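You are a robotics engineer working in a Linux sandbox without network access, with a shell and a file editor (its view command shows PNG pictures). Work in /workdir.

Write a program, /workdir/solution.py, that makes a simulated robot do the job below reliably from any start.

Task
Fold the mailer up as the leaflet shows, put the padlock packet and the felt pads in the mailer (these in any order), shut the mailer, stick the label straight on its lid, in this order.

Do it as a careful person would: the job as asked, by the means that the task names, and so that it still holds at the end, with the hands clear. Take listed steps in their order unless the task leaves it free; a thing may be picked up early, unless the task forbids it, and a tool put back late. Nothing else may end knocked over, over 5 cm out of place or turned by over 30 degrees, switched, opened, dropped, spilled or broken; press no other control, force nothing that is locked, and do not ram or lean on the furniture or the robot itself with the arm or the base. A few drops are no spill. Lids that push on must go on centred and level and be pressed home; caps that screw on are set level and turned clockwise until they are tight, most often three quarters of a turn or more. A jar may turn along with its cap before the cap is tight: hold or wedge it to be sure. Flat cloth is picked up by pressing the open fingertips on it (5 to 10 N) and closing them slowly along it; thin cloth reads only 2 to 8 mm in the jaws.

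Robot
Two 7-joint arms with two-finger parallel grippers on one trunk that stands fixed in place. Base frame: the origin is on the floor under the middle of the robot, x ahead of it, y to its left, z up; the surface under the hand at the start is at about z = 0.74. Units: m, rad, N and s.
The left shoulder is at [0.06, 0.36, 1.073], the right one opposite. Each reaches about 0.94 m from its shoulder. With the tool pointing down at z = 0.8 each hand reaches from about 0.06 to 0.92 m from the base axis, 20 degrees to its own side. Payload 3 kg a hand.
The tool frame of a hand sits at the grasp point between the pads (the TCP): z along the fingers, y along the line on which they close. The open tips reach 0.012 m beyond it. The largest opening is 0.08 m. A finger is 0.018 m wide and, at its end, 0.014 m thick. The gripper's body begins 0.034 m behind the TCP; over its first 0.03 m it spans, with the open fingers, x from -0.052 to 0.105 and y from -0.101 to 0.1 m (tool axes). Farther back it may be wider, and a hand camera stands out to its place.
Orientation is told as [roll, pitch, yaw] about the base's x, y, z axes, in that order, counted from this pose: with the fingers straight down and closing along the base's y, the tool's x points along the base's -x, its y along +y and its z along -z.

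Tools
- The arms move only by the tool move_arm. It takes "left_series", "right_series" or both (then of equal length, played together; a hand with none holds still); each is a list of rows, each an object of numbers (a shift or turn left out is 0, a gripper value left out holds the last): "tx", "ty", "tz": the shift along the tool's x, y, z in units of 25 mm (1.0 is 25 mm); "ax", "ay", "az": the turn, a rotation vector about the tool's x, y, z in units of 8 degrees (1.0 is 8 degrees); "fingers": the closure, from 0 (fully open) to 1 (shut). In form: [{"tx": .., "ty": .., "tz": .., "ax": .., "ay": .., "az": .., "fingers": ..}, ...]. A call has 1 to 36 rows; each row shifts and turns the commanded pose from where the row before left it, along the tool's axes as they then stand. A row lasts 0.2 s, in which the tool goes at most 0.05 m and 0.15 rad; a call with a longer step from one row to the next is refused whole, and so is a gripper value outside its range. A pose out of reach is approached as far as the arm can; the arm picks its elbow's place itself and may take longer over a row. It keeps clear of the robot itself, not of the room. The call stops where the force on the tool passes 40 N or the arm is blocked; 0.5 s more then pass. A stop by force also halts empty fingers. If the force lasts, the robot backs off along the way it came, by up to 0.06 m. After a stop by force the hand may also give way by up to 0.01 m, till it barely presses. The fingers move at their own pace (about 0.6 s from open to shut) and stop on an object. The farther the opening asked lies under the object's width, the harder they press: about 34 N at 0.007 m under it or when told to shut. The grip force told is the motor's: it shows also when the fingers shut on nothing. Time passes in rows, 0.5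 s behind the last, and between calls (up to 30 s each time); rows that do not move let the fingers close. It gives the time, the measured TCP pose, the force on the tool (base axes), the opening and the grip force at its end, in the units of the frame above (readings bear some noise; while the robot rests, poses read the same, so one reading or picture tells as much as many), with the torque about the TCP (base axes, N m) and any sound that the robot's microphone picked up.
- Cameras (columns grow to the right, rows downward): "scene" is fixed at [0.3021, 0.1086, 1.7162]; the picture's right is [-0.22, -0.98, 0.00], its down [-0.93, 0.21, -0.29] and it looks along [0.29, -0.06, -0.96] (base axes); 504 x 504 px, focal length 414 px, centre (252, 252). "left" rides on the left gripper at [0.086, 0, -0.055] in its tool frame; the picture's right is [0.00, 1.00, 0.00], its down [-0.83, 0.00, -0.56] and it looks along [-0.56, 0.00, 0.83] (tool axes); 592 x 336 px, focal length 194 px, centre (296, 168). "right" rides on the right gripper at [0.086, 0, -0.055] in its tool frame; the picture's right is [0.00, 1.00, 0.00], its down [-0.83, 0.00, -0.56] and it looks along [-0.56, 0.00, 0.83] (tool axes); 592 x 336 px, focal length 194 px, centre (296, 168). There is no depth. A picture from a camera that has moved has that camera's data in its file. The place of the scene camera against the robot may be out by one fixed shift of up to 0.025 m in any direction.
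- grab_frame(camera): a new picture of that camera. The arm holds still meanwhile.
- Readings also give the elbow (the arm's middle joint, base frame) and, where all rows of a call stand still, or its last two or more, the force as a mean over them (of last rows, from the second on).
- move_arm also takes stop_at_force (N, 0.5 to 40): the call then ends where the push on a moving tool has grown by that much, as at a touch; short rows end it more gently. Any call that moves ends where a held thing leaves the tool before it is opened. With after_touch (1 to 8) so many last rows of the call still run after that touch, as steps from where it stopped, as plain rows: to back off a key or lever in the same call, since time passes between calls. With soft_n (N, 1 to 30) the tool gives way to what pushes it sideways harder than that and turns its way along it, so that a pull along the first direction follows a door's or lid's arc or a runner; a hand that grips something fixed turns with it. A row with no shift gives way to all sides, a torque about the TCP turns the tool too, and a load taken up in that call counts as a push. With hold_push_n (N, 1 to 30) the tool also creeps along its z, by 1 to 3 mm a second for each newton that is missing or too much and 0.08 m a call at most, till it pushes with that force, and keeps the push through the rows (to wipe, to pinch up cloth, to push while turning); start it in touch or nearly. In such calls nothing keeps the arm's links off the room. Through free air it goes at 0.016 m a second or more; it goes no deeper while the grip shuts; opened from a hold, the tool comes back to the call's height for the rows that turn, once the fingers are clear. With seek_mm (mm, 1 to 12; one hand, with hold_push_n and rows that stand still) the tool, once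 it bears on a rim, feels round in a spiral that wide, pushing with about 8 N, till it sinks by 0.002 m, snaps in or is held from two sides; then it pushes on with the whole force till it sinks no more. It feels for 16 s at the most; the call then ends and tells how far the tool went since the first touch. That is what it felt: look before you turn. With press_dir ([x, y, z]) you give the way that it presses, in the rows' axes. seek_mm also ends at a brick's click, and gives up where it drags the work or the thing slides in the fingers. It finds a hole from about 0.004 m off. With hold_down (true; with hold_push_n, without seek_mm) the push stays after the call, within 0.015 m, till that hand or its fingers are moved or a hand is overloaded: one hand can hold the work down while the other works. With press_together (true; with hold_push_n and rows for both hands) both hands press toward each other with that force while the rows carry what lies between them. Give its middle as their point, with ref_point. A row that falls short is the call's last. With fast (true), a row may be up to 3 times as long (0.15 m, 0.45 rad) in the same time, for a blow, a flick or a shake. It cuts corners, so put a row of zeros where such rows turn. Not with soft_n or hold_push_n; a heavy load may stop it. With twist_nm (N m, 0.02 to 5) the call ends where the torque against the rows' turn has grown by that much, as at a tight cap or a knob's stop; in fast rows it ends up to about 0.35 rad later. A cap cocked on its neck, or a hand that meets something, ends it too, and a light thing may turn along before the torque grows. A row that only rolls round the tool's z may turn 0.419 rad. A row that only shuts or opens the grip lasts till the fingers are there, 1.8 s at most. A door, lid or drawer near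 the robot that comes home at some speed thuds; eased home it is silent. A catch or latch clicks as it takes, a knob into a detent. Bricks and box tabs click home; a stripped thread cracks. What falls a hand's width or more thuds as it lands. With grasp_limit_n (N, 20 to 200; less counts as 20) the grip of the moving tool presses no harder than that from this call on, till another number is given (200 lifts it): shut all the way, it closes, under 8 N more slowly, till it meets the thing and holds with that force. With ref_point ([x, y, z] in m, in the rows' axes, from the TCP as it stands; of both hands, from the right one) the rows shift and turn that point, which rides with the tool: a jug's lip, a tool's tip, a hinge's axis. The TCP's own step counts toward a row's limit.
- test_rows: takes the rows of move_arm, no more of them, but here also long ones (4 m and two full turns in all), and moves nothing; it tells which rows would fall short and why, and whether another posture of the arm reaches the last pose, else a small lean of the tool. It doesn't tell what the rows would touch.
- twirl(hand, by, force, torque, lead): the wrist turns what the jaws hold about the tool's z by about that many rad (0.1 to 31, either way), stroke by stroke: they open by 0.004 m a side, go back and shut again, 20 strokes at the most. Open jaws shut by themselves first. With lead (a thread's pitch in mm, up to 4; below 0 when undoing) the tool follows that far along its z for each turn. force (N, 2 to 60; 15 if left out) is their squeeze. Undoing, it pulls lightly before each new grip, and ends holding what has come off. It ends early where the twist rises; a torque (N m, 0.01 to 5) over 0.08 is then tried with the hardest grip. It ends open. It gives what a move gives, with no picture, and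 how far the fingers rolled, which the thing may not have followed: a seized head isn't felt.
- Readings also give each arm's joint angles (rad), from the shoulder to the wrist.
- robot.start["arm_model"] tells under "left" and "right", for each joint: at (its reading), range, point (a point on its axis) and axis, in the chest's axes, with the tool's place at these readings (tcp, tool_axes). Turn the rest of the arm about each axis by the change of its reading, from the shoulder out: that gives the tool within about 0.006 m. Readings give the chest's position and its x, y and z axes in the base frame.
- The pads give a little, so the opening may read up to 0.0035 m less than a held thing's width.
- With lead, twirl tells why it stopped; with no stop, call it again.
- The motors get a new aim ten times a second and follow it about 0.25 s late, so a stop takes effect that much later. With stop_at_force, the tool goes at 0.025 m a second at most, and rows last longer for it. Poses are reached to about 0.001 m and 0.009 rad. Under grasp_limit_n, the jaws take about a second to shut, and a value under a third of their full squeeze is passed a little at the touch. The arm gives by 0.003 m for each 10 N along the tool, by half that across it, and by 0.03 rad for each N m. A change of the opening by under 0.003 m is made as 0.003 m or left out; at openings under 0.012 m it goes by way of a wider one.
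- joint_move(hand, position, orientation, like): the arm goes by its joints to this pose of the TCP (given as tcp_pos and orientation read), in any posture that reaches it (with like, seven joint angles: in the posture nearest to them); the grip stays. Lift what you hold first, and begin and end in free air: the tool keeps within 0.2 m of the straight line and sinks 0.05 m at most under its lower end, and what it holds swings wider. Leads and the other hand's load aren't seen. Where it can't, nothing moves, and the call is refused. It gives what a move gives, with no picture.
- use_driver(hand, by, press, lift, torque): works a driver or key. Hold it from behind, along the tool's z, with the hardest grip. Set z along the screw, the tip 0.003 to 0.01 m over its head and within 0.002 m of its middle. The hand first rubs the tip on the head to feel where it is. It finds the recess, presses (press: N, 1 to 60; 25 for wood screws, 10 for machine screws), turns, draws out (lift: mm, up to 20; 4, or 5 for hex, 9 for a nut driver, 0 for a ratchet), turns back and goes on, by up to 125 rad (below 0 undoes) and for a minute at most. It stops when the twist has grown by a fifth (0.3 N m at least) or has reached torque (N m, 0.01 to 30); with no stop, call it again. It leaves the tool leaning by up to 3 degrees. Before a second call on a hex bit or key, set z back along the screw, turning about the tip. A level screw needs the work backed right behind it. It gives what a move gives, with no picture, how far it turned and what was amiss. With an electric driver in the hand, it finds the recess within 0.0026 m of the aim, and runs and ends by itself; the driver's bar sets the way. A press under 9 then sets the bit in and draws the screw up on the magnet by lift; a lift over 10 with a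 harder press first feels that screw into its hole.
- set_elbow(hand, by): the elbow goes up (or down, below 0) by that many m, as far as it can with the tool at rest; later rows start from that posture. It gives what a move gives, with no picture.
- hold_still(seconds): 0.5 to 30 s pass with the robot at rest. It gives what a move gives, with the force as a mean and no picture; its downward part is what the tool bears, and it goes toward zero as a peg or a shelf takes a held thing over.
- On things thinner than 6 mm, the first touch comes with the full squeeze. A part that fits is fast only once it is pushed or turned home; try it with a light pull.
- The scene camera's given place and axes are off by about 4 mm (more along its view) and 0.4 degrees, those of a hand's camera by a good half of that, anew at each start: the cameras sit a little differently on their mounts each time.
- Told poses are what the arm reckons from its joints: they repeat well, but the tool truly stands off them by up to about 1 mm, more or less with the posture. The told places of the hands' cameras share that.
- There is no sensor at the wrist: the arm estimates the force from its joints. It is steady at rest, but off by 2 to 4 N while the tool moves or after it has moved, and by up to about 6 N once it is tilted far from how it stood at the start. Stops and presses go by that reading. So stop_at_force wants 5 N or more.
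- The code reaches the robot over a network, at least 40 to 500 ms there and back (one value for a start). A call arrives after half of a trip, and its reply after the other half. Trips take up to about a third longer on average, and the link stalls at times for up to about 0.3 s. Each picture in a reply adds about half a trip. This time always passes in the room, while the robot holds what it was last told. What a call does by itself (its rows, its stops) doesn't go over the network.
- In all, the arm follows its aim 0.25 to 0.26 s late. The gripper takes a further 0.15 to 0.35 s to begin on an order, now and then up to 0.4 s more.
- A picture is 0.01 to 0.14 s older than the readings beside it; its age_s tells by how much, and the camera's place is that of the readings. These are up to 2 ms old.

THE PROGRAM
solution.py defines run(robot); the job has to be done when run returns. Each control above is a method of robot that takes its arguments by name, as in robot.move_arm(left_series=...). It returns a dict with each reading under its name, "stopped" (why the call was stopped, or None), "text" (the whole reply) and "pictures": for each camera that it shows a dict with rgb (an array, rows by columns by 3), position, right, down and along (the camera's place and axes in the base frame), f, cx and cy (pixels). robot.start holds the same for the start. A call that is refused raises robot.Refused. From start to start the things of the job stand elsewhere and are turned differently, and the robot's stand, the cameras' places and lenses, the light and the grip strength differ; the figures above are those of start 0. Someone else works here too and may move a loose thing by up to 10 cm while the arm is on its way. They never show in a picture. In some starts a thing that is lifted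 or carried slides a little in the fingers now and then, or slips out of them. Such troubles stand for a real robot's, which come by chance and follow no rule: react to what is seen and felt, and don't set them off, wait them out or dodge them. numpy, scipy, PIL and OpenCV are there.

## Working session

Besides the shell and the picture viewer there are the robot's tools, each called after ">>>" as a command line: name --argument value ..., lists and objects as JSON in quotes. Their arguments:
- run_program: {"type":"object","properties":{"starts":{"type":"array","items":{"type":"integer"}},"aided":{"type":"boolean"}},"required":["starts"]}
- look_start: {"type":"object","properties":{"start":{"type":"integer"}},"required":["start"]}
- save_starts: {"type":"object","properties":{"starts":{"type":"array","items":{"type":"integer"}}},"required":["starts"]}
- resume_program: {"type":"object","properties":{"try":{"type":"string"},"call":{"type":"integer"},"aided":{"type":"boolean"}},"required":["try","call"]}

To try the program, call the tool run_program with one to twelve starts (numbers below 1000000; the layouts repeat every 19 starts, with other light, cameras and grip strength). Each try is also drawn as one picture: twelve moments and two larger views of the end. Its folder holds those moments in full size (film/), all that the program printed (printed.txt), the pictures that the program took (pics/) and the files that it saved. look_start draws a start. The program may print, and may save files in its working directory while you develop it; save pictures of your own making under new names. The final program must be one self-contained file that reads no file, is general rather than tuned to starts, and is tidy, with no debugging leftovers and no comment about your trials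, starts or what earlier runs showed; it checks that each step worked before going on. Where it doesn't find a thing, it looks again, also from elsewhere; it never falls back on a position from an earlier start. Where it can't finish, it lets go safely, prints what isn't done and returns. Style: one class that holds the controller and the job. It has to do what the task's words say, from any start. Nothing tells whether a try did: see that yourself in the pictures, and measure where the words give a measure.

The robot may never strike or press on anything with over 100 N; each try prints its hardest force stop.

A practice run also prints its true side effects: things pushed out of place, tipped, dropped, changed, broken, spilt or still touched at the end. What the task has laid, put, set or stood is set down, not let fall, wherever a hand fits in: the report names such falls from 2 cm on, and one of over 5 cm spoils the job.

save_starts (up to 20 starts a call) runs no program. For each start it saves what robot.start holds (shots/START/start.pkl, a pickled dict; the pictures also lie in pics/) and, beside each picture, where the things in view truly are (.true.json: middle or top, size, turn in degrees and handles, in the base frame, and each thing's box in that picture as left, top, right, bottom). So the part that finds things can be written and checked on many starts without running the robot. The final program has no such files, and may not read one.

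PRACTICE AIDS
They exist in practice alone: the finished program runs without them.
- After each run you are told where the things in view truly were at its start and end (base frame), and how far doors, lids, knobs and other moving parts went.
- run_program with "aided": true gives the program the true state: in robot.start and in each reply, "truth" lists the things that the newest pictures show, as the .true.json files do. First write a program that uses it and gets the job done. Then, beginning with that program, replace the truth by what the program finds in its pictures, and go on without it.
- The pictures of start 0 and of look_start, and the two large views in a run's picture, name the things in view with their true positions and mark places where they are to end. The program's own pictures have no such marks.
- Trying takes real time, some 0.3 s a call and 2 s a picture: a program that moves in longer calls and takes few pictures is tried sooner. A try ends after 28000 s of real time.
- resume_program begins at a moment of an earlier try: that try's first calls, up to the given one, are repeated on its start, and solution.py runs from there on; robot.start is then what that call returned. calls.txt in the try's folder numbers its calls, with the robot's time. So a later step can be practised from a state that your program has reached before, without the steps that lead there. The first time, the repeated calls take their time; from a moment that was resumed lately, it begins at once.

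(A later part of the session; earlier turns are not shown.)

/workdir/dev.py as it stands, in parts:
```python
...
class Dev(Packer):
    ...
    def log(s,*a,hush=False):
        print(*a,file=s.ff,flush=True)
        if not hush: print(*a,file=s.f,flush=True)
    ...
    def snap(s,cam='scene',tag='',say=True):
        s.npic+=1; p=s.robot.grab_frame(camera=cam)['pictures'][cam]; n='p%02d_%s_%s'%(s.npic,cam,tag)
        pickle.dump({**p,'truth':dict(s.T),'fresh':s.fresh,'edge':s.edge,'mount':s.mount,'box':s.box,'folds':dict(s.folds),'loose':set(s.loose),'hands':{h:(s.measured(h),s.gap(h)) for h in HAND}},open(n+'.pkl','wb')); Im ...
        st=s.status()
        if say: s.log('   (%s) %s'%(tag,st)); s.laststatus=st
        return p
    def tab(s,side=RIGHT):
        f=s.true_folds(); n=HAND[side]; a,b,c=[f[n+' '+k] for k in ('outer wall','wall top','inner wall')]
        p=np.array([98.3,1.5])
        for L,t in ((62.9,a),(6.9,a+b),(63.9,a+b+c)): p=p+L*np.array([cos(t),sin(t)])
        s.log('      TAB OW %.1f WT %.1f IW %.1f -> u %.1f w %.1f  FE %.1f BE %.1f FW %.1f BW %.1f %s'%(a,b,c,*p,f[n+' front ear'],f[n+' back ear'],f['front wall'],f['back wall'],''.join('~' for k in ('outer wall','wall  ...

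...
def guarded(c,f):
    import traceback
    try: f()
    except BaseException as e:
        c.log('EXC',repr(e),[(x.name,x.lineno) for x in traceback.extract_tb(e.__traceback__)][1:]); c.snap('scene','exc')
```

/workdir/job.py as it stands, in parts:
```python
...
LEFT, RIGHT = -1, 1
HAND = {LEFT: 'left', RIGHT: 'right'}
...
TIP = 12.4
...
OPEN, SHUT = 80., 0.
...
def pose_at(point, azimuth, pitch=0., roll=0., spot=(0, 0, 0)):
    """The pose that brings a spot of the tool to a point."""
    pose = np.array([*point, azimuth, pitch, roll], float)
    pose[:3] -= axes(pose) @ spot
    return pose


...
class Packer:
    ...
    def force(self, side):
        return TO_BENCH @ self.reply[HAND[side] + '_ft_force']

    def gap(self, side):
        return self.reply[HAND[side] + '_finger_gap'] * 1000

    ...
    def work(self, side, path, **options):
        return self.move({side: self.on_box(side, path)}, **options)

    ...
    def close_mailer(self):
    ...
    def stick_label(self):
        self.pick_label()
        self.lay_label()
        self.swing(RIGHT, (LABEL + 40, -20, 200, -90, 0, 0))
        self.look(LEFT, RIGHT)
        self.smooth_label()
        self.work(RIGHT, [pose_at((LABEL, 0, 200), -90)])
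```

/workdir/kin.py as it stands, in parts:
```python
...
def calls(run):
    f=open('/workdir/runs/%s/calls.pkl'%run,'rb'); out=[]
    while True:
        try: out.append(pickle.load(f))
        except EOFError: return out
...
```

```bash
cd /workdir && ./lg 044_start8 "== fold_walls" 60 250 full
```

```text
== fold_walls LID=-12 ~BW=75 ~rFE=-28 lFE=-28 ~FW=92 box[1 0 1|-0] t0 #93
94 229.3 take_front_w:708 L[-131 -50 189] LIM l q4=2.94
 >> LID=-12 ~BW=75 ~rFE=-28 lFE=-28 FW=92 box[1 0 1|-0] t0
95 233.7 pinch_front_:701 L[-64 -58 53] g2.9/23N {f+/FW 0, f-/FW 0}
 >> LID=-12 BW=73 rFE=-28 lFE=-28 box[1 1 2|1] t0
96 234.5 pinch_front_:702 L[-64 -58 53] g2.9/23N {f+/FW 0, f-/FW 0}
== pinch_front_wall -> True LID=-12 BW=73 rFE=-28 lFE=-28 box[1 1 2|1] t0 #96
97 240.0 drag:471 L[-44 70 53] F[-0 -3 4] g2.9/23N {f+/FW 0, f-/FW 0} ARMS -19 l6/body
 >> LID=-12 BW=72 rFE=-28 lFE=-28 box[25 124 2|-4] t0
99 244.3 fold_left_si:722 R[170 -40 200]
 >> LID=-12 BW=72 rFE=-28 lFE=-28 box[0 1 2|0] t0
100 249.3 pinch_front_:701 R[64 -59 53] g2.9/23N {f+/FW 0, f-/FW 0}
 >> ~LID=-12 BW=71 rFE=-28 lFE=-28 box[0 0 2|0] t0
101 250.2 pinch_front_:702 R[64 -59 53] e[0 0 2|0] F[3 2 5] g2.9/23N {f+/FW 0, f-/FW 0}
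 >> ~LID=-12 BW=71 rFE=-28 lFE=-28 box[0 0 1|0] t0
== pinch_front_wall -> True ~LID=-12 BW=71 rFE=-28 lFE=-28 box[0 0 1|0] t0 #101
102 253.4 fold_left_si:724 L[-84 -59 107] g49.9
103 255.4 fold_left_si:725 L[-221 -20 280] g49.9
 >> LID=-12 BW=71 rFE=-28 lFE=-28 box[0 -1 1|0] t0
105 262.2 crease_side:752 L[-249 0 200] g49.9
 >> LID=-12 BW=70 rFE=-28 lFE=-28 box[0 -1 1|0] t0
   look@753 moved 1 share 0.94 box [ 49. 410.   0.] err [-1.3  1.   0. ] BW:75 FW:90 LID:-14 | LID=-12 BW=70 rFE=-28 lFE=-28 box[1 -1 1|0] t0
107 265.6 fold_ears:770 L[-139 79 45] g49.9 {body/lWG 0}
 >> ~LID=-12 BW=70 rFE=-28 ~lFE=-28 box[1 -1 2|0] t0
108 271.2 fold_ears:771 L[-68 4 46] g50.0 {f+/lBE 0} ARMS 4 body/l7
 >> LID=-12 BW=86 rFE=-28 lBE=105 lFE=-28 box[1 -1 1|0] t0
109 272.8 fold_ears:772 L[-117 -6 91] g49.9
 >> ~LID=-12 ~BW=86 rFE=-28 lBE=57 lFE=-28 box[1 -1 2|0] t0
110 275.5 fold_ears:774 L[-182 45 48]
 >> ~LID=-12 ~BW=86 rFE=-28 lBE=58 lFE=-28 box[1 -1 2|0] t0
111 281.7 fold_ears:775 L[-109 34 48] {f-/lBE 0}
 >> ~LID=-12 BW=68 rFE=-28 lBE=146 lFE=-28 box[2 0 1|0] t0
112 283.3 fold_ears:776 L[-161 20 48] {f-/lBE 0}
 >> ~LID=-12 ~BW=68 rFE=-28 lBE=84 lFE=-28 box[1 -1 2|0] t0
113 285.6 fold_ears:778 L[-156 -94 48]
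 >> ~LID=-12 BW=67 rFE=-28 lBE=84 lFE=-28 box[1 -1 2|0] t0
114 293.1 fold_ears:779 L[-115 -27 48] {f-/lFE 0}
 >> ~LID=-12 BW=67 rFE=-28 lBE=84 lFE=149 box[1 -1 1|0] t0
115 294.9 fold_ears:780 L[-171 -20 98]
 >> ~LID=-12 BW=67 rFE=-28 lBE=84 lFE=85 box[1 -1 2|0] t0
== fold_ears ~LID=-12 BW=67 rFE=-28 lBE=84 lFE=85 box[1 -1 2|0] t0 #115
116 298.6 raise_side_w:796 R[69 -59 58] g2.9/23N L[-231 -35 130] | left hand out of reach, : row 8 (row 8: the arm would meet the robot's body; short by 0.005 m and 0.087 rad)
 >> ~LID=-12 BW=67 rFE=-28 ~lBE=84 lFE=85 FW=88 box[2 0 9|0] t3
117 299.4 raise_side_w:796 R[69 -59 60] g2.9/23N L[-231 -35 130] | left hand out of reach, : row 1 (row 1: the arm would meet the robot's body; short by 0.006 m and 0.105 rad)
 >> ~LID=-12 BW=67 rFE=-28 ~lBE=84 lFE=85 FW=88 box[1 0 12|0] t4
118 300.4 raise_side_w:798 R[75 -59 68] g2.9/23N
 >> ~LID=-12 BW=67 rFE=-28 ~lBE=84 lFE=85 box[4 0 27|0] t9
119 301.2 raise_side_w:798 L[-232 -35 128] | left hand out of reach, : row 1 (row 1: the arm would meet the robot's body; short by 0.012 m and 0.105 rad)
 >> ~LID=-12 BW=67 rFE=-28 ~lBE=84 lFE=85 box[3 0 27|0] t9
120 302.0 raise_side_w:798 L[-232 -35 128] | left hand out of reach, : row 1 (row 1: the arm would meet the robot's body; short by 0.012 m and 0.105 rad)
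121 302.8 raise_side_w:798 L[-232 -35 128] | left hand out of reach, : row 1 (row 1: the arm would meet the robot's body; short by 0.01 m and 0.105 rad)
122 303.6 raise_side_w:799 R[75 -59 67] g2.9/23N L[-232 -35 128] | left hand out of reach, : row 1 (row 1: the arm would meet the robot's body; short by 0.009 m and 0.122 rad)
 >> ~LID=-12 BW=67 rFE=-28 ~lBE=84 lFE=85 box[4 -1 25|0] t9
123 304.4 raise_side_w:799 R[74 -59 66] g2.9/23N L[-232 -35 128] | left hand out of reach, : row 1 (row 1: the arm would meet the robot's body; short by 0.008 m and 0.122 rad)
 >> ~LID=-12 BW=67 rFE=-28 ~lBE=84 lFE=85 box[3 0 23|0] t8
124 305.2 raise_side_w:799 R[73 -59 65] g2.9/23N L[-232 -35 128] | left hand out of reach, : row 1 (row 1: the arm would meet the robot's body; short by 0.007 m and 0.122 rad)
 >> ~LID=-12 BW=67 rFE=-28 ~lBE=84 lFE=85 box[3 0 21|0] t7
125 306.0 raise_side_w:799 R[72 -59 62] g2.9/23N L[-232 -35 128] | left hand out of reach, : row 1 (row 1: the arm would meet the robot's body; short by 0.007 m and 0.122 rad)
 >> ~LID=-12 BW=67 rFE=-28 ~lBE=84 lFE=85 box[3 0 17|0] t6
126 307.2 raise_side_w:801 R[66 -59 52] F[1 -0 4] g2.9/23N {f+/FW 0, f-/FW 0}
```

```bash
cd /workdir && cat > jq.py <<'E'
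import pickle,sys,numpy as np
def load(r):
    f=open(f'/workdir/runs/{r}/calls.pkl','rb'); L=[]
    while True:
        try: L.append(pickle.load(f))
        except EOFError: return L
if __name__=='__main__':
    L=load(sys.argv[1]); h=sys.argv[2]
    for i in range(int(sys.argv[3]),int(sys.argv[4])+1):
        k,kw,r=L[i]; print(i,k,np.round(r[h+'_joint angles'],2),np.round(r[h+'_elbow'],2),np.round(r[h+'_tcp_pos'],2))
E
python3 jq.py 044_start8 left 103 118; python3 jq.py 044_start0 left 103 118; grep -h "out of reach" runs/04[2-4]*/full.txt | sed -E 's/^[0-9]+ +[0-9.]+ //' | awk '{print $1}' | sort | uniq -c
```

```text
103 move_arm [ 0.55 -0.45 -0.03  2.67 -0.01  0.92 -1.04] [0.01 0.4  1.39] [0.39 0.17 1.02]
104 joint_move [-1.48  1.02  2.03  2.58 -0.9   1.33  0.09] [0.16 0.6  1.27] [0.41 0.2  1.02]
105 move_arm [-1.43  0.96  1.81  2.65 -1.06  1.14  0.14] [0.18 0.59 1.27] [0.41 0.2  0.94]
103 move_arm [-1.22  1.15  1.79  2.42 -1.13  1.4  -0.36] [0.23 0.6  1.22] [0.47 0.18 0.98]
104 move_arm [-1.22  1.15  1.79  2.42 -1.13  1.4  -0.36] [0.23 0.6  1.22] [0.47 0.18 0.98]
      1 bend_front_c:636
      1 bend_front_c:637
      2 raise_side_w:796
      3 raise_side_w:798
      4 raise_side_w:799
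      1 raise_side_w:801Traceback (most recent call last):
  File "/workdir/jq.py", line 10, in <module>
    k,kw,r=L[i]; print(i,k,np.round(r[h+'_joint angles'],2),np.round(r[h+'_elbow'],2),np.round(r[h+'_tcp_pos'],2))
                                    ~^^^^^^^^^^^^^^^^^^^
KeyError: 'left_joint angles'
Traceback (most recent call last):
  File "/workdir/jq.py", line 10, in <module>
    k,kw,r=L[i]; print(i,k,np.round(r[h+'_joint angles'],2),np.round(r[h+'_elbow'],2),np.round(r[h+'_tcp_pos'],2))
                                    ~^^^^^^^^^^^^^^^^^^^
KeyError: 'left_joint angles'
```

```bash
cd /workdir && ./lg 044_start12 "== fold_ears" 62 250 full
```

```text
== fold_ears lBE=85 rFE=-28 BW=70 ~LID=-13 lFE=85 box[1 0 1|0] t0 #95
96 241.9 raise_side_w:796 R[72 -59 69] g2.8/26N L[-270 -35 110]
 >> ~lBE=85 rFE=-28 BW=70 ~LID=-13 lFE=85 box[3 -1 27|0] t9
97 243.7 raise_side_w:798 L[-218 -35 61]
 >> lBE=85 lOW=6 rFE=-28 BW=70 ~LID=-13 lFE=85 box[5 -1 25|0] t9
98 245.2 raise_side_w:799 R[62 -59 53] F[0 -2 5] g3.0/26N {f+/FW 0, f-/FW 0} L[-193 -36 93] {f+/lIW 0, f-/lIW 0}
 >> lIW=7 lWT=8 lBE=85 lOW=40 rFE=-28 BW=69 ~LID=-13 lFE=86 box[-0 0 2|0] t0
99 252.3 raise_side_w:801 L[-60 -35 73] e[-0 -0 3|0] F[-2 0 7] {f+/lIW 0, f-/lIW 0}
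 >> lIW=78 lWT=37 lBE=94 rFE=-28 BW=69 ~LID=-13 box[1 0 1|0] t0
100 254.3 raise_side_w:802 L[-141 -36 137]
 >> lIW=43 lWT=26 lBE=85 lOW=49 rFE=-28 BW=69 ~LID=-13 box[1 0 1|0] t0
== raise_side_wall lIW=43 lWT=26 lBE=85 lOW=49 rFE=-28 BW=69 ~LID=-13 box[1 0 1|0] t0 #100
101 257.1 fold_left_si:727 R[84 -60 108] g49.9
 >> lIW=43 lWT=26 lBE=85 lOW=49 rFE=-28 ~BW=69 ~LID=-13 box[1 0 1|0] t0
102 259.3 fold_left_si:728 L[-230 20 240] R[230 20 240] g49.9
 >> lIW=43 lWT=26 lBE=85 lOW=49 rFE=-28 ~BW=69 ~LID=-13 box[1 0 1|0] t0
103 260.3 look_from_as:522 L[-230 20 240]
104 261.3 look_from_as:522 R[230 20 240] g49.9
   look@523 moved 1 share 0.76 box [ 52. 449.   0.] err [-0.4 -1.   0.1] BW:67 FW:91 lIW:49 lOW:48 lWT:18 LID:-10 | lIW=43 lWT=26 lBE=85 lOW=49 rFE=-28 ~BW=69 ~LID=-13 box[0 1 1|-0] t0
107 268.1 take_flap:918 R[45 165 189] g2.8/26N {f+/TF 0}
 >> lIW=42 lWT=26 lBE=85 lOW=49 ~rFE=-28 BW=68 LID=-10 TF=13 box[1 2 4|-0] t2
== take_flap lIW=42 lWT=26 lBE=85 lOW=49 ~rFE=-28 BW=68 LID=-10 TF=13 box[1 2 4|-0] t2 #107
108 271.7 stand_lid:928 R[45 83 216] e[-0 -0 3|0] F[-1 1 7] g2.8/26N {f+/TF 0, f-/TF 0}
 >> lIW=42 lWT=26 lOW=49 ~rFE=-28 LID=-10 TF=6 box[0 3 1|-0] t0
== stand_lid lIW=42 lWT=26 lOW=49 ~rFE=-28 LID=-10 TF=6 box[0 3 1|-0] t0 #108
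109 275.5 roll_inner_w:808 L[-190 -8 112]
 >> lIW=42 lWT=26 lOW=49 ~rFE=-28 LID=-11 TF=6 box[0 3 1|-0] t0
110 278.5 roll_inner_w:809 L[-98 -8 91] {f-/lIW 0}
 >> lIW=54 lWT=36 lOW=83 ~rFE=-28 LID=-11 TF=6 box[0 3 2|-0] t0
111 282.2 roll_inner_w:810 L[-81 -8 39] g42.1 {f+/lOW 0, f+/lWT 1, f-/lIW 0}
 >> lWT=55 ~rFE=-28 LID=-11 TF=6 box[0 3 1|-0] t0
112 284.6 roll_inner_w:813 L[-94 -8 40] F[5 0 1] g11.0/4N {f+/lFE 2, f+/lOW 0, f+/lWT 0, f-/lIW 0}
 >> lIW=121 lWT=58 ~rFE=-28 LID=-11 TF=5 box[0 4 1|-0] t0
113 286.8 roll_inner_w:814 L[-94 -8 34] e[0 -0 11|0] F[-2 -5 28] g11.5/5N {body/lWT 1, body/lIW 1, f+/lFE 1, f+/lOW 0, f+/lWT 0, f-/lIW 0}
 >> lIW=111 lWT=69 ~rFE=-28 LID=-11 TF=6 box[0 4 1|-0] t0
114 288.2 roll_inner_w:816 L[-94 -8 34] e[1 -0 8|0] F[-0 -4 22] g24.6 {body/lWT 1, body/lIW 1, f-/lIW 0}
 >> lIW=101 lWT=70 ~rFE=-28 LID=-11 TF=6 box[0 4 1|-0] t0
115 289.6 roll_inner_w:819 L[-93 -8 40] g27.8 {f-/lIW 0}
 >> lIW=106 lWT=59 ~rFE=-28 LID=-11 TF=6 box[0 4 2|-0] t0
116 292.0 roll_inner_w:813 L[-94 -8 39] g10.8/4N {f+/lFE 2, f+/lOW 0, f+/lWT 0, f-/lIW 0}
 >> lIW=119 lWT=60 ~rFE=-28 LID=-11 TF=5 box[0 5 2|-0] t0
117 294.2 roll_inner_w:814 L[-94 -8 34] e[-0 0 11|0] F[-4 -2 28] g11.3/6N {body/lWT 1, body/lIW 1, f+/lFE 1, f+/lOW 0, f+/lWT 0, f-/lIW 0}
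 >> lIW=111 lWT=69 ~rFE=-28 LID=-10 TF=5 box[0 5 1|-0] t0
118 295.5 roll_inner_w:816 L[-94 -8 34] e[0 0 8|0] F[-3 -2 22] g24.4 {body/lWT 1, body/lIW 1}
 >> lIW=107 lWT=69 ~rFE=-28 LID=-10 TF=5 box[0 5 1|-0] t0
119 296.9 roll_inner_w:819 L[-93 -8 40] g28.5 {f-/lIW 1}
 >> lIW=106 lWT=59 ~rFE=-28 LID=-11 TF=5 box[-1 5 1|-0] t0
120 299.3 roll_inner_w:813 L[-95 -8 39] g12.0 {f+/lFE 2, f+/lOW 0, f+/lWT 0, f-/lIW 0}
 >> lIW=120 lWT=60 ~rFE=-28 LID=-11 TF=5 box[-1 5 2|-0] t0
121 302.0 roll_inner_w:814 L[-95 -8 34] e[0 0 10|0] F[-5 -3 29] g12.0/3N {body/lWT 1, body/lIW 1, f+/lFE 1, f+/lOW 0, f+/lWT 0, f-/lIW 0}
 >> lIW=110 lWT=69 ~rFE=-28 LID=-10 TF=5 box[-1 5 1|-0] t0
122 303.4 roll_inner_w:816 L[-95 -8 34] e[0 0 8|0] F[-3 -2 24] g23.9 {body/lWT 1, body/lIW 1}
 >> lIW=109 lWT=69 ~rFE=-28 LID=-10 TF=5 box[-1 5 1|-0] t0
123 304.8 roll_inner_w:819 L[-93 -9 40] g28.3 {f-/lIW 0}
 >> lIW=106 lWT=60 ~rFE=-28 LID=-11 TF=5 box[-1 5 2|-0] t0
124 307.2 roll_inner_w:813 L[-94 -8 40] g10.6/6N {f+/lFE 1, f+/lOW 0, f+/lWT 0, f-/lIW 0}
 >> lIW=119 lWT=60 ~rFE=-28 LID=-10 TF=5 box[0 6 1|-0] t0
125 309.4 roll_inner_w:814 L[-94 -8 34] e[-0 0 11|0] F[-4 -3 28] g11.0/7N {body/lWT 1, body/lIW 1, f+/lFE 1, f+/lOW 0, f+/lWT 0, f-/lIW 0}
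 >> lIW=112 lWT=68 ~rFE=-28 LID=-10 TF=5 box[0 6 1|-0] t0
126 310.8 roll_inner_w:816 L[-94 -8 34] e[1 0 8|0] F[2 -2 19] g24.2 {body/lWT 1, body/lIW 1, f-/lIW 0}
 >> lIW=103 lWT=69 ~rFE=-28 LID=-10 TF=5 box[0 6 1|-0] t0
127 312.1 roll_inner_w:819 L[-93 -8 41] g28.3 {f-/lIW 0}
```

```bash
cd /workdir && for r in 044_start12 044_start9 044_start0 044_start14; do echo "#### $r"; awk '/== take_flap/{f=1} f' runs/$r/full.txt | head -16 | cut -c1-230; done
```

```text
#### 044_start12
== take_flap lIW=42 lWT=26 lBE=85 lOW=49 ~rFE=-28 BW=68 LID=-10 ~FW=90 lFE=87 TF=13 box[1 2 4|-0] t2: call 107, t=268
108 271.7 stand_lid:928 R[45 83 216] e[-0 -0 3|0] F[-1 1 7] g2.8/26N {f+/TF 0, f-/TF 0}
        lIW=42 lWT=26 lBE=87 lOW=49 ~rFE=-28 BW=90 LID=-10 FW=90 ~lFE=87 TF=6 box[0 3 1|-0] t0
== stand_lid lIW=42 lWT=26 lBE=87 lOW=49 ~rFE=-28 BW=90 LID=-10 FW=90 ~lFE=87 TF=6 box[0 3 1|-0] t0: call 108, t=272
109 275.5 roll_inner_w:808 L[-190 -8 112]
        lIW=42 lWT=26 lBE=87 lOW=49 ~rFE=-28 BW=91 LID=-11 ~FW=90 lFE=87 TF=6 box[0 3 1|-0] t0
110 278.5 roll_inner_w:809 L[-98 -8 91] {f-/lIW 0}
        lIW=54 lWT=36 lBE=89 lOW=83 ~rFE=-28 BW=91 LID=-11 FW=90 lFE=89 TF=6 box[0 3 2|-0] t0
111 282.2 roll_inner_w:810 L[-81 -8 39] g42.1 {f+/lOW 0, f+/lWT 1, f-/lIW 0}
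        lIW=90 lWT=55 lBE=89 lOW=87 ~rFE=-28 BW=91 LID=-11 FW=90 lFE=89 TF=6 box[0 3 1|-0] t0
112 284.6 roll_inner_w:813 L[-94 -8 40] F[5 0 1] g11.0/4N {f+/lFE 2, f+/lOW 0, f+/lWT 0, f-/lIW 0}
        lIW=121 lWT=58 lBE=90 lOW=90 ~rFE=-28 BW=91 LID=-11 FW=90 lFE=90 TF=5 box[0 4 1|-0] t0
113 286.8 roll_inner_w:814 L[-94 -8 34] e[0 -0 11|0] F[-2 -5 28] g11.5/5N {body/lWT 1, body/lIW 1, f+/lFE 1, f+/lOW 0, f+/lWT 0, f-/lIW 0}
        lIW=111 lWT=69 lBE=90 lOW=90 ~rFE=-28 BW=91 LID=-11 FW=90 lFE=90 TF=6 box[0 4 1|-0] t0
114 288.2 roll_inner_w:816 L[-94 -8 34] e[1 -0 8|0] F[-0 -4 22] g24.6 {body/lWT 1, body/lIW 1, f-/lIW 0}
        lIW=101 lWT=70 lBE=90 lOW=90 ~rFE=-28 BW=91 LID=-11 FW=90 lFE=90 TF=6 box[0 4 1|-0] t0
#### 044_start9
== take_flap ~rFE=-26 TF=14 LID=-10 ~FW=90 BW=68 lIW=42 lBE=84 lWT=26 lOW=49 lFE=87 box[-1 2 5|1] t3: call 107, t=270
108 274.0 stand_lid:928 R[45 83 216] e[-0 -1 3|0] F[-1 0 5] g2.8/27N {f+/TF 0, f-/TF 0}
        ~rFE=-26 TF=5 LID=-9 FW=90 BW=90 lIW=42 lBE=87 lWT=26 lOW=49 ~lFE=87 box[-3 4 2|1] t0
== stand_lid ~rFE=-26 TF=5 LID=-9 FW=90 BW=90 lIW=42 lBE=87 lWT=26 lOW=49 ~lFE=87 box[-3 4 2|1] t0: call 108, t=274
109 277.6 roll_inner_w:808 L[-190 -8 112]
        ~rFE=-26 TF=5 LID=-10 ~FW=90 BW=91 lIW=42 lBE=88 lWT=26 lOW=49 lFE=87 box[-3 4 2|1] t0
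110 280.6 roll_inner_w:809 L[-99 -8 91] {f-/lIW 0}
        ~rFE=-26 TF=6 LID=-11 FW=90 BW=92 lIW=52 lBE=89 lWT=34 lOW=87 lFE=89 box[-2 4 2|1] t0
111 284.4 roll_inner_w:810 L[-81 -8 39] g40.7 {f+/lOW 0, f+/lWT 1, f-/lIW 0}
        ~rFE=-26 TF=5 LID=-10 FW=90 BW=91 lIW=88 lBE=90 lWT=54 lOW=90 lFE=90 box[-1 5 1|1] t0
112 286.9 roll_inner_w:813 L[-95 -8 38] g11.5/5N {f+/lFE 2, f+/lOW 0, f+/lWT 0, f-/lIW 0}
        ~rFE=-26 TF=5 LID=-10 FW=90 BW=91 lIW=121 lBE=90 lWT=57 lOW=90 lFE=90 box[-0 5 1|1] t0
113 289.6 roll_inner_w:814 L[-95 -7 34] e[-1 1 11|0] F[-9 -4 30] g11.5/10N {body/lWT 1, body/lIW 0, f+/lFE 2, f+/lOW 0, f+/lWT 0, f-/lIW 0}
        ~rFE=-26 TF=5 LID=-10 FW=90 BW=91 lIW=113 lBE=90 lWT=66 lOW=90 lFE=90 box[-0 5 1|1] t0
114 291.0 roll_inner_w:816 L[-94 -7 34] e[0 1 9|1] F[-3 -2 21] g23.7 {body/lWT 1, body/lIW 1, f-/lIW 0}
        ~rFE=-26 TF=5 LID=-10 FW=90 BW=91 lIW=103 lBE=90 lWT=68 lOW=90 lFE=90 box[-0 5 1|1] t0
#### 044_start0
== take_flap ~lFE=86 lIW=42 lWT=26 lOW=49 ~FW=90 TF=16 LID=-10 BW=66 lBE=84 ~rFE=-28 box[-1 2 5|-0] t4: call 107, t=258
108 260.9 stand_lid:928 R[45 84 215] e[-0 0 3|0] F[-1 2 4] g2.5/34N {f+/TF 0, f-/TF 0}
        ~lFE=86 lIW=42 lWT=26 lOW=48 FW=90 TF=7 LID=-10 BW=89 lBE=86 ~rFE=-28 box[-1 1 2|-0] t0
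== stand_lid ~lFE=86 lIW=42 lWT=26 lOW=48 FW=90 TF=7 LID=-10 BW=89 lBE=86 ~rFE=-28 box[-1 1 2|-0] t0: call 108, t=261
109 264.6 roll_inner_w:808 L[-190 -8 113]
        lFE=86 lIW=42 lWT=26 lOW=48 ~FW=90 TF=7 LID=-11 BW=90 lBE=87 ~rFE=-28 box[-1 1 2|1] t0
110 267.5 roll_inner_w:809 L[-98 -8 91] {f-/lIW 0}
        lFE=89 lIW=53 lWT=34 lOW=86 FW=90 TF=7 LID=-11 BW=90 lBE=89 ~rFE=-28 box[0 1 1|1] t0
111 271.2 roll_inner_w:810 L[-81 -8 39] g42.1 {f+/lOW 0, f+/lWT 0, f-/lIW 0}
        lFE=89 lIW=91 lWT=54 lOW=87 FW=90 TF=7 LID=-11 BW=90 lBE=89 ~rFE=-28 box[0 1 1|1] t0
112 274.1 roll_inner_w:813 L[-94 -8 40] g11.2/5N {f+/lFE 2, f+/lOW 0, f+/lWT 0, f-/lIW 0} STOP row 8 (left hand): the held thing left the tool; the commanded pose i
        lFE=90 lIW=121 lWT=58 lOW=90 FW=90 TF=7 LID=-11 BW=91 lBE=90 ~rFE=-28 box[0 2 2|1] t0
113 275.0 roll_inner_w:813 L[-94 -8 40] F[-2 -2 4] g11.2/4N {f+/lFE 2, f+/lOW 0, f+/lWT 0, f-/lIW 0}
        lFE=90 lIW=120 lWT=58 lOW=90 FW=90 TF=7 LID=-11 BW=91 lBE=90 ~rFE=-28 box[0 2 2|1] t0
114 277.7 roll_inner_w:814 L[-94 -8 33] e[-0 0 9|1] F[-4 -3 24] g11.7/9N {body/lWT 1, body/lIW 1, f+/lFE 1, f+/lOW 0, f+/lWT 0, f-/lIW 0} | heard: click, click
        lFE=90 lIW=96 lWT=84 lOW=90 FW=90 TF=6 LID=-11 BW=91 lBE=90 ~rFE=-28 box[0 2 2|1] t0
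#### 044_start14
== take_flap lIW=44 lWT=26 lOW=49 lBE=83 lFE=87 LID=-9 BW=67 TF=14 ~rFE=-28 ~FW=90 box[1 1 5|-0] t3: call 107, t=264
108 267.2 stand_lid:928 R[45 84 215] e[-0 0 3|0] F[0 1 6] g2.8/22N {f+/TF 0, f-/TF 0}
        lIW=44 lWT=26 lOW=48 lBE=85 ~lFE=87 LID=-9 BW=88 TF=7 ~rFE=-28 FW=90 box[-1 0 2|-0] t0
== stand_lid lIW=44 lWT=26 lOW=48 lBE=85 ~lFE=87 LID=-9 BW=88 TF=7 ~rFE=-28 FW=90 box[-1 0 2|-0] t0: call 108, t=267
109 270.9 roll_inner_w:808 L[-190 -8 113]
        lIW=44 lWT=26 lOW=48 lBE=86 lFE=87 LID=-10 BW=89 TF=7 ~rFE=-28 ~FW=90 box[-1 0 2|-0] t0
110 273.9 roll_inner_w:809 L[-98 -9 91] {f-/lIW 0}
        lIW=56 lWT=34 lOW=84 lBE=89 lFE=89 LID=-10 BW=90 TF=7 ~rFE=-28 FW=90 box[-1 0 2|-0] t0
111 277.6 roll_inner_w:810 L[-80 -8 39] g41.2 {f+/lOW 0, f+/lWT 0, f-/lIW 0}
        lIW=90 lWT=53 lOW=88 lBE=89 lFE=89 LID=-11 BW=90 TF=7 ~rFE=-28 FW=90 box[0 0 1|-0] t0
112 280.9 roll_inner_w:813 L[-94 -8 39] g11.2/4N {f+/lFE 2, f+/lOW 0, f+/lWT 0, f-/lIW 0} STOP row 8 (left hand): the held thing left the tool; the commanded pose i
        lIW=120 lWT=58 lOW=90 lBE=90 lFE=90 LID=-10 BW=90 TF=6 ~rFE=-28 FW=90 box[0 0 2|-0] t0
113 281.8 roll_inner_w:813 L[-94 -8 39] g11.2/4N {f+/lFE 2, f+/lOW 0, f+/lWT 0, f-/lIW 0}
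        lIW=120 lWT=58 lOW=90 lBE=90 lFE=90 LID=-10 BW=90 TF=6 ~rFE=-28 FW=90 box[0 0 1|-0] t0
114 283.9 roll_inner_w:814 L[-94 -8 34] e[1 0 10|1] F[-7 -4 28] g12.4/7N {body/lWT 1, body/lIW 1, f+/lFE 1, f+/lOW 0, f+/lWT 0, f-/lIW 0}
        lIW=110 lWT=69 lOW=90 lBE=90 lFE=90 LID=-10 BW=90 TF=6 ~rFE=-28 FW=90 box[0 1 1|-0] t0
```

```bash
cd /workdir && grep -l "TAB" runs/*/log.txt | tr '\n' ' '; echo; for r in $(grep -l "TAB" runs/*/log.txt | tail -4); do echo "### $r"; grep -E "TAB|click" $r | cut -c1-170 | head -24; done
```

```text
runs/032_start14/log.txt runs/033_start14/log.txt 
### runs/032_start14/log.txt
      TAB OW 88.5 WT 57.0 IW 101.9 -> u 69.7 w 9.3  FE 89.4 BE 89.5 FW 89.7 BW 91.4 
      TAB OW 90.4 WT 59.3 IW 120.2 -> u 91.8 w 4.0  FE 90.0 BE 90.0 FW 89.7 BW 91.4 
      TAB OW 90.4 WT 59.7 IW 119.9 -> u 91.9 w 3.9  FE 90.0 BE 90.0 FW 89.7 BW 91.4 
      TAB OW 90.4 WT 60.3 IW 119.2 -> u 91.7 w 3.9  FE 90.0 BE 90.0 FW 89.7 BW 91.4 
      TAB OW 90.3 WT 63.7 IW 116.0 -> u 91.8 w 3.5  FE 89.8 BE 89.8 FW 89.7 BW 91.4 
      TAB OW 89.1 WT 52.0 IW 111.3 -> u 74.6 w 7.8  FE 89.5 BE 89.5 FW 89.7 BW 91.4 
      TAB OW 90.4 WT 58.1 IW 121.3 -> u 91.8 w 4.1  FE 89.9 BE 89.9 FW 89.8 BW 91.4 
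      TAB OW 90.4 WT 58.8 IW 120.7 -> u 91.8 w 4.0  FE 89.9 BE 89.9 FW 89.8 BW 91.4 
      TAB OW 90.4 WT 59.7 IW 119.9 -> u 91.9 w 3.9  FE 90.0 BE 90.0 FW 89.8 BW 91.4 
      TAB OW 90.4 WT 60.5 IW 119.1 -> u 91.8 w 3.9  FE 90.0 BE 90.0 FW 89.8 BW 91.4 
      TAB OW 90.3 WT 61.9 IW 117.8 -> u 91.9 w 3.7  FE 89.9 BE 89.9 FW 89.8 BW 91.4 
      TAB OW 89.2 WT 51.6 IW 111.7 -> u 74.6 w 7.8  FE 89.5 BE 89.5 FW 89.8 BW 91.4 
      TAB OW 90.4 WT 58.4 IW 121.0 -> u 91.7 w 4.1  FE 90.0 BE 90.0 FW 89.8 BW 91.4 
      TAB OW 90.4 WT 59.7 IW 119.9 -> u 91.9 w 3.9  FE 90.0 BE 90.0 FW 89.9 BW 91.4 
      TAB OW 90.4 WT 61.6 IW 118.0 -> u 91.8 w 3.7  FE 89.9 BE 89.9 FW 89.9 BW 91.4 
      TAB OW 90.1 WT 67.0 IW 112.9 -> u 91.8 w 3.2  FE 89.7 BE 89.7 FW 89.9 BW 91.3 
      TAB OW 89.1 WT 54.1 IW 109.3 -> u 74.5 w 7.6  FE 89.5 BE 89.5 FW 89.9 BW 91.3 
      TAB OW 90.4 WT 58.7 IW 119.9 -> u 90.8 w 4.1  FE 90.0 BE 90.0 FW 89.9 BW 91.4 
      TAB OW 90.4 WT 60.2 IW 118.8 -> u 91.2 w 3.9  FE 90.0 BE 89.9 FW 89.9 BW 91.4 
      TAB OW 90.0 WT 68.5 IW 110.4 -> u 90.7 w 3.0  FE 89.6 BE 89.6 FW 89.9 BW 91.3 
      TAB OW 89.9 WT 69.3 IW 109.5 -> u 90.5 w 3.0  FE 89.6 BE 89.6 FW 89.9 BW 91.3 
      TAB OW 89.0 WT 56.0 IW 107.0 -> u 74.0 w 7.6  FE 89.5 BE 89.5 FW 89.9 BW 91.3 
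### runs/033_start14/log.txt
      TAB OW 88.6 WT 56.1 IW 103.0 -> u 70.0 w 9.2  FE 89.4 BE 89.5 FW 89.7 BW 91.4 
      TAB OW 90.4 WT 57.0 IW 120.1 -> u 89.3 w 4.3  FE 90.0 BE 89.9 FW 89.7 BW 91.4 
      TAB OW 90.3 WT 57.9 IW 119.1 -> u 89.1 w 4.2  FE 89.8 BE 89.8 FW 89.7 BW 91.4 
      TAB OW 89.8 WT 69.5 IW 107.2 -> u 88.2 w 3.1  FE 89.5 BE 89.6 FW 89.7 BW 91.3 
      TAB OW 89.8 WT 69.7 IW 107.1 -> u 88.3 w 3.0  FE 89.6 BE 89.6 FW 89.7 BW 91.3 
      TAB OW 88.8 WT 58.2 IW 103.4 -> u 72.4 w 7.9  FE 89.5 BE 89.5 FW 89.7 BW 91.2 
      TAB OW 90.3 WT 60.7 IW 117.7 -> u 90.5 w 3.9  FE 89.8 BE 89.8 FW 89.7 BW 91.4 
      TAB OW 90.2 WT 63.2 IW 116.1 -> u 91.4 w 3.6  FE 89.8 BE 89.8 FW 89.7 BW 91.4 
      TAB OW 90.0 WT 68.5 IW 110.5 -> u 90.8 w 3.0  FE 89.6 BE 89.6 FW 89.7 BW 91.3 
      TAB OW 89.9 WT 70.3 IW 108.6 -> u 90.6 w 2.9  FE 89.6 BE 89.6 FW 89.7 BW 91.3 
      TAB OW 88.9 WT 57.6 IW 105.3 -> u 73.8 w 7.5  FE 89.5 BE 89.5 FW 89.7 BW 91.2 
      TAB OW 90.2 WT 60.7 IW 116.9 -> u 89.6 w 3.9  FE 89.8 BE 89.7 FW 89.7 BW 91.2 
      TAB OW 90.1 WT 63.2 IW 114.7 -> u 89.8 w 3.6  FE 89.7 BE 89.7 FW 89.7 BW 91.2 
      TAB OW 89.9 WT 69.5 IW 108.7 -> u 89.8 w 3.0  FE 89.6 BE 89.6 FW 89.7 BW 91.2 
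      TAB OW 89.9 WT 70.0 IW 108.1 -> u 89.7 w 2.9  FE 89.6 BE 89.6 FW 89.7 BW 91.2 
      TAB OW 88.9 WT 58.8 IW 104.3 -> u 73.9 w 7.3  FE 89.5 BE 89.5 FW 89.7 BW 91.2 
      TAB OW 90.4 WT 61.6 IW 118.0 -> u 91.8 w 3.7  FE 89.9 BE 89.9 FW 89.7 BW 91.3 
      TAB OW 90.3 WT 61.8 IW 117.9 -> u 91.9 w 3.7  FE 89.9 BE 89.9 FW 89.7 BW 91.3 
      TAB OW 90.1 WT 67.6 IW 112.3 -> u 91.8 w 3.1  FE 89.7 BE 89.7 FW 89.7 BW 91.3 
 press 12 w 20.4 gap 11.8 grip 5.5 F [ 5. -2. 24.] ['heard: click, click']
      TAB OW 89.7 WT 81.2 IW 98.5 -> u 91.1 w 1.6  FE 89.5 BE 89.5 FW 89.7 BW 91.2 
      TAB OW 89.6 WT 80.8 IW 98.5 -> u 90.7 w 1.7  FE 89.5 BE 89.5 FW 89.7 BW 91.1 
      TAB OW 89.6 WT 80.8 IW 98.5 -> u 90.7 w 1.7  FE 89.5 BE 89.5 FW 89.7 BW 91.1 
```

```bash
cd /workdir && python3 - <<'E'
import json,glob
f=sorted(glob.glob('shots/*/*/*scene*.true.json')+glob.glob('shots/*/*scene*.true.json'))[0]; print(f)
t=json.load(open(f)); t=t['things'] if isinstance(t,dict) else t
for x in t:
    if 'left' in x['name'] or x['name']=='mailer' or 'tuck' in x['name'] or 'lid' in x['name'] or 'label' in x['name']: print(json.dumps(x)[:520])
E
```

```text
shots/0/pics/000_scene.true.json
{"name": "mailer", "centre": [0.5, 0.056, 0.741], "size": [0.196, 0.118, 0.003], "yaw": -118.0, "tilt": 0, "foot_top_z": [0.74, 0.743], "box": [202, 259, 295, 328]}
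{"name": "address label", "centre": [0.631, -0.258, 0.815], "size": [0.06, 0.085, 0.0], "yaw": -68.0, "tilt": 0, "foot_top_z": [0.814, 0.816], "box": [347, 185, 389, 226]}
{"name": "label feeder", "centre": [0.668, -0.243, 0.777], "size": [0.12, 0.118, 0.075], "yaw": -68.0, "tilt": 0, "foot_top_z": [0.74, 0.815], "box": [318, 163, 389, 232]}
{"name": "mailer left front ear", "centre": [0.477, 0.205, 0.741], "handles": [[0.491, 0.221, 0.741]], "moves": "turns", "axis": [0.88, -0.47, 0.0], "pivot": [0.463, 0.182, 0.741], "now": -0.0, "shut_open": [90.0, 0.0], "box": [175, 301, 202, 330]}
{"name": "mailer left inner wall", "centre": [0.593, 0.232, 0.741], "handles": [[0.604, 0.252, 0.741]], "moves": "turns", "axis": [0.88, -0.47, 0.0], "pivot": [0.578, 0.204, 0.741], "now": 0.0, "shut_open": [90.0, 0.0], "box": [150, 247, 189, 296]}
{"name": "mailer left wall top", "centre": [0.577, 0.202, 0.741], "moves": "turns", "axis": [0.88, -0.47, 0.0], "pivot": [0.575, 0.198, 0.741], "now": 0.0, "shut_open": [90.0, 0.0], "box": [174, 252, 191, 297]}
{"name": "mailer left outer wall", "centre": [0.56, 0.171, 0.741], "moves": "turns", "axis": [0.88, -0.47, 0.0], "pivot": [0.546, 0.143, 0.741], "now": -0.0, "shut_open": [90.0, 0.0], "box": [176, 251, 216, 305]}
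{"name": "mailer right lid wing", "centre": [0.607, -0.126, 0.741], "handles": [[0.607, -0.152, 0.741]], "moves": "turns", "axis": [-0.88, 0.47, 0.0], "pivot": [0.616, -0.104, 0.741], "now": 0.0, "shut_open": [90.0, 0.0], "box": [297, 215, 326, 254]}
{"name": "mailer tuck flap", "centre": [0.734, -0.068, 0.741], "handles": [[0.751, -0.077, 0.741]], "moves": "turns", "axis": [-0.47, -0.88, 0.0], "pivot": [0.709, -0.055, 0.741], "now": -0.0, "shut_open": [90.0, 0.0], "box": [243, 179, 309, 212]}
{"name": "mailer lid", "centre": [0.658, -0.028, 0.741], "moves": "turns", "axis": [-0.47, -0.88, 0.0], "pivot": [0.607, -0.001, 0.741], "now": -0.0, "shut_open": [90.0, 0.0], "box": [229, 196, 308, 255]}
```

```bash
cd /workdir && cat > solution.py <<'E'
import sys; sys.path.insert(0,'/workdir')
from dev import *
def roll(c,side):
    def fingers(inner, height, opening, roll=0.):
        return pose_at((inner, -8, height), -90, 0, roll, spot=(0, opening / 2, TIP)), opening
    def T(tag):
        c.log('  ',tag,'gap %.1f grip %.1f'%(c.gap(side),c.reply[HAND[side]+'_grip_force']),c.force(side).round(0),'CLICK' if 'click' in c.reply['text'] else ''); c.snap(say=False); c.tab(side)
        return 'click' in c.reply['text']
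    c.work(side, [fingers(175, 135, OPEN), fingers(150, 100, OPEN)])
    c.work(side, [fingers(110, 100, OPEN), fingers(80, 92, OPEN), fingers(58, 78, OPEN)], step=10.)
    c.work(side, [fingers(48, 64, OPEN), fingers(46, 55, 70), fingers(48, 45, 56), fingers(52, 35, 50), fingers(60, 26, 42)], step=5.)
    c.work(side, [fingers(75, 26, 28, 6), fingers(90.5, 26, 10.2, 6)], step=5., wait=0.8); T('squeeze')
    pose=fingers(90.5, 11.5, 10.2, 6)[0]
    c.work(side,[pose],step=2.5)
    if T('press'): return
    for o in (7,10.2,4,10.2,0,7,10.2):
        c.work(side,[(pose,o)],wait=0.8)
        if T('open %s'%o): return
def run(robot):
    if robot.start['time']>400:
        c=Dev(robot,resume=('044_start0',205)); c.quiet=True
        def f():
            c.things=()
            c.close_mailer()
            c.things=('address label',)
            c.stick_label()
            c.snap()
    else:
        c=Dev(robot,resume=('044_start12',108)); c.quiet=True
        def f(): roll(c,LEFT)
    guarded(c,f)
E
```

```text
(no output)
```

>>> resume_program --try "044_start0" --call 205 --aided true

```text
start 0: the program ran to its end; ended at 653 s after 84 calls; force stops 0; side effects: none; picture: runs/045_start0/film.png
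truly, at the start (base frame, m): mailer middle [0.5, 0.056, 0.741], turned -118.0 degrees; padlock packet middle [0.691, 0.295, 0.765], turned -19.0 degrees; mailer inside top [0.503, 0.054, 0.743], turned -118.0 degrees; felt pads middle [0.729, 0.387, 0.763], turned -28.0 degrees; address label middle [0.631, -0.258, 0.815], turned -68.0 degrees; label feeder middle [0.668, -0.243, 0.777], turned -68.0 degrees; mailer left front ear middle [0.477, 0.205, 0.741], turned to -0.0 degrees (shut 90.0, open 0.0); mailer left inner wall middle [0.593, 0.232, 0.741], turned to 0.0 degrees (shut 90.0, open 0.0); mailer left wall top middle [0.577, 0.202, 0.741], turned to 0.0 degrees (shut 90.0, open 0.0); mailer left outer wall middle [0.56, 0.171, 0.741], turned to -0.0 degrees (shut 90.0, open 0.0); mailer right lid wing middle [0.607, -0.126, 0.741], turned to 0.0 degrees (shut 90.0, open 0.0); mailer front wall middle [0.42, 0.098, 0.741], turned to 0.0 degrees (shut 90.0, open 0.0); mailer right back ear middle [0.522, -0.093, 0.741], turned to 0.0 degrees (shut 90.0, open 0.0); mailer tuck flap middle [0.734, -0.068, 0.741], turned to -0.0 degrees (shut 90.0, open 0.0); order board middle [0.71, 0.341, 0.747], turned -23.0 degrees; mailer lid middle [0.658, -0.028, 0.741], turned to -0.0 degrees (shut 90.0, open 0.0)
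truly, at the end (base frame, m): address label middle [0.457, -0.022, 0.804], turned -89.0 degrees; mailer lid middle [0.457, -0.001, 0.802], turned to 91.5 degrees (shut 90.0, open 0.0); mailer right wall top middle [0.458, -0.096, 0.805], turned to 86.2 degrees (shut 90.0, open 0.0); mailer right lid wing middle [0.459, -0.088, 0.779], turned to 89.1 degrees (shut 90.0, open 0.0); mailer back wall middle [0.515, 0.0, 0.773], turned to 90.8 degrees (shut 90.0, open 0.0); mailer left wall top middle [0.455, 0.095, 0.805], turned to 85.0 degrees (shut 90.0, open 0.0); mailer tuck flap middle [0.401, -0.001, 0.772], turned to 88.1 degrees (shut 90.0, open 0.0); mailer front wall middle [0.397, -0.001, 0.773], turned to 89.5 degrees (shut 90.0, open 0.0); mailer right inner wall middle [0.458, -0.092, 0.774], turned to 93.1 degrees (shut 90.0, open 0.0); mailer right outer wall middle [0.458, -0.099, 0.773], turned to 89.6 degrees (shut 90.0, open 0.0); mailer left lid wing middle [0.456, 0.087, 0.779], turned to 89.1 degrees (shut 90.0, open 0.0); mailer left inner wall middle [0.455, 0.091, 0.774], turned to 94.3 degrees (shut 90.0, open 0.0); mailer left outer wall middle [0.455, 0.098, 0.773], turned to 89.6 degrees (shut 90.0, open 0.0); label feeder middle [0.668, -0.243, 0.777], turned -68.0 degrees; order board middle [0.71, 0.341, 0.747], turned -23.0 degrees
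truly, parts that move: mailer left front ear turns from 90 (shut) to 0 (open) degrees: -0 at the start, -59 to 150.9 on the way, 89.5 at the end; mailer left inner wall turns from 90 (shut) to 0 (open) degrees: 0 at the start, 0 to 120.6 on the way, 94.3 at the end; mailer left wall top turns from 90 (shut) to 0 (open) degrees: 0 at the start, 0 to 88.3 on the way, 85 at the end; mailer left outer wall turns from 90 (shut) to 0 (open) degrees: -0 at the start, -0 to 90.5 on the way, 89.6 at the end; mailer right lid wing turns from 90 (shut) to 0 (open) degrees: 0 at the start, -1.5 to 152 on the way, 89.1 at the end; mailer front wall turns from 90 (shut) to 0 (open) degrees: 0 at the start, 0 to 156.7 on the way, 89.5 at the end; mailer right back ear turns from 90 (shut) to 0 (open) degrees: 0 at the start, -7.3 to 160.7 on the way, 89.5 at the end; mailer tuck flap turns from 90 (shut) to 0 (open) degrees: -0 at the start, -1.3 to 113.3 on the way, 88.1 at the end
```

>>> resume_program --try "044_start12" --call 108 --aided true

```text
start 12: the program ran to its end; ended at 306 s after 21 calls; force stops 0; side effects: order flap is still touched; order left side is still touched; order left inner is still touched; order left roll is still touched; picture: runs/046_start12/film.png
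truly, at the start (base frame, m): mailer middle [0.459, -0.032, 0.741], turned -75.0 degrees; padlock packet middle [0.526, 0.414, 0.765], turned -158.0 degrees; mailer inside top [0.463, -0.031, 0.743], turned -75.0 degrees; felt pads middle [0.557, 0.319, 0.763], turned -167.0 degrees; address label middle [0.538, -0.323, 0.815], turned -119.0 degrees; order board middle [0.541, 0.366, 0.747], turned -162.0 degrees; mailer left inner wall middle [0.406, 0.16, 0.741], turned to 0.0 degrees (shut 90.0, open 0.0); label feeder middle [0.573, -0.342, 0.777], turned -119.0 degrees; mailer left wall top middle [0.415, 0.127, 0.741], turned to 0.0 degrees (shut 90.0, open 0.0); mailer right inner wall middle [0.512, -0.224, 0.741], turned to 0.0 degrees (shut 90.0, open 0.0); mailer right wall top middle [0.503, -0.191, 0.741], turned to 0.0 degrees (shut 90.0, open 0.0); mailer left back ear middle [0.513, 0.108, 0.741], turned to 0.0 degrees (shut 90.0, open 0.0); mailer left outer wall middle [0.424, 0.093, 0.741], turned to -0.0 degrees (shut 90.0, open 0.0); mailer right back ear middle [0.577, -0.125, 0.741], turned to 0.0 degrees (shut 90.0, open 0.0); mailer right outer wall middle [0.493, -0.157, 0.741], turned to -0.0 degrees (shut 90.0, open 0.0); mailer right lid wing middle [0.662, -0.091, 0.741], turned to 0.0 degrees (shut 90.0, open 0.0)
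truly, at the end (base frame, m): mailer middle [0.453, -0.052, 0.741], turned -90.0 degrees; padlock packet middle [0.526, 0.414, 0.765], turned -158.0 degrees; mailer inside top [0.457, -0.052, 0.743], turned -90.0 degrees; felt pads middle [0.557, 0.319, 0.763], turned -167.0 degrees; mailer left inner wall middle [0.453, 0.04, 0.777], turned to 118.6 degrees (shut 90.0, open 0.0); mailer left outer wall middle [0.453, 0.046, 0.773], turned to 90.4 degrees (shut 90.0, open 0.0); mailer left front ear middle [0.42, 0.043, 0.772], turned to 89.9 degrees (shut 90.0, open 0.0); mailer left wall top middle [0.453, 0.043, 0.806], turned to 61.0 degrees (shut 90.0, open 0.0); mailer left back ear middle [0.485, 0.043, 0.771], turned to 89.9 degrees (shut 90.0, open 0.0); mailer tuck flap middle [0.532, -0.052, 0.945], turned to 5.9 degrees (shut 90.0, open 0.0); mailer lid middle [0.52, -0.052, 0.861], turned to -11.1 degrees (shut 90.0, open 0.0); mailer front wall middle [0.394, -0.052, 0.773], turned to 89.7 degrees (shut 90.0, open 0.0); mailer right lid wing middle [0.52, -0.162, 0.862], turned to 0.2 degrees (shut 90.0, open 0.0); mailer back wall middle [0.511, -0.052, 0.773], turned to 91.3 degrees (shut 90.0, open 0.0); mailer left lid wing middle [0.52, 0.059, 0.862], turned to 0.0 degrees (shut 90.0, open 0.0); mailer right back ear middle [0.512, -0.173, 0.772], turned to -0.7 degrees (shut 90.0, open 0.0)
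truly, parts that move: mailer left inner wall turns from 90 (shut) to 0 (open) degrees: 0 at the start, 0 to 120.9 on the way, 118.6 at the end; mailer left wall top turns from 90 (shut) to 0 (open) degrees: 0 at the start, 0 to 68.6 on the way, 61 at the end; mailer right inner wall turns from 90 (shut) to 0 (open) degrees: 0 at the start, 0 to 3.3 on the way, 1.3 at the end; mailer right wall top turns from 90 (shut) to 0 (open) degrees: 0 at the start, 0 to 3.8 on the way, 1.3 at the end; mailer left back ear turns from 90 (shut) to 0 (open) degrees: 0 at the start, -7.7 to 148.8 on the way, 89.9 at the end; mailer left outer wall turns from 90 (shut) to 0 (open) degrees: -0 at the start, -0 to 90.5 on the way, 90.4 at the end; mailer right back ear turns from 90 (shut) to 0 (open) degrees: 0 at the start, -7.7 to 0.4 on the way, -0.7 at the end; mailer right outer wall turns from 90 (shut) to 0 (open) degrees: -0 at the start, -0 to 2.1 on the way, 0.7 at the end
```

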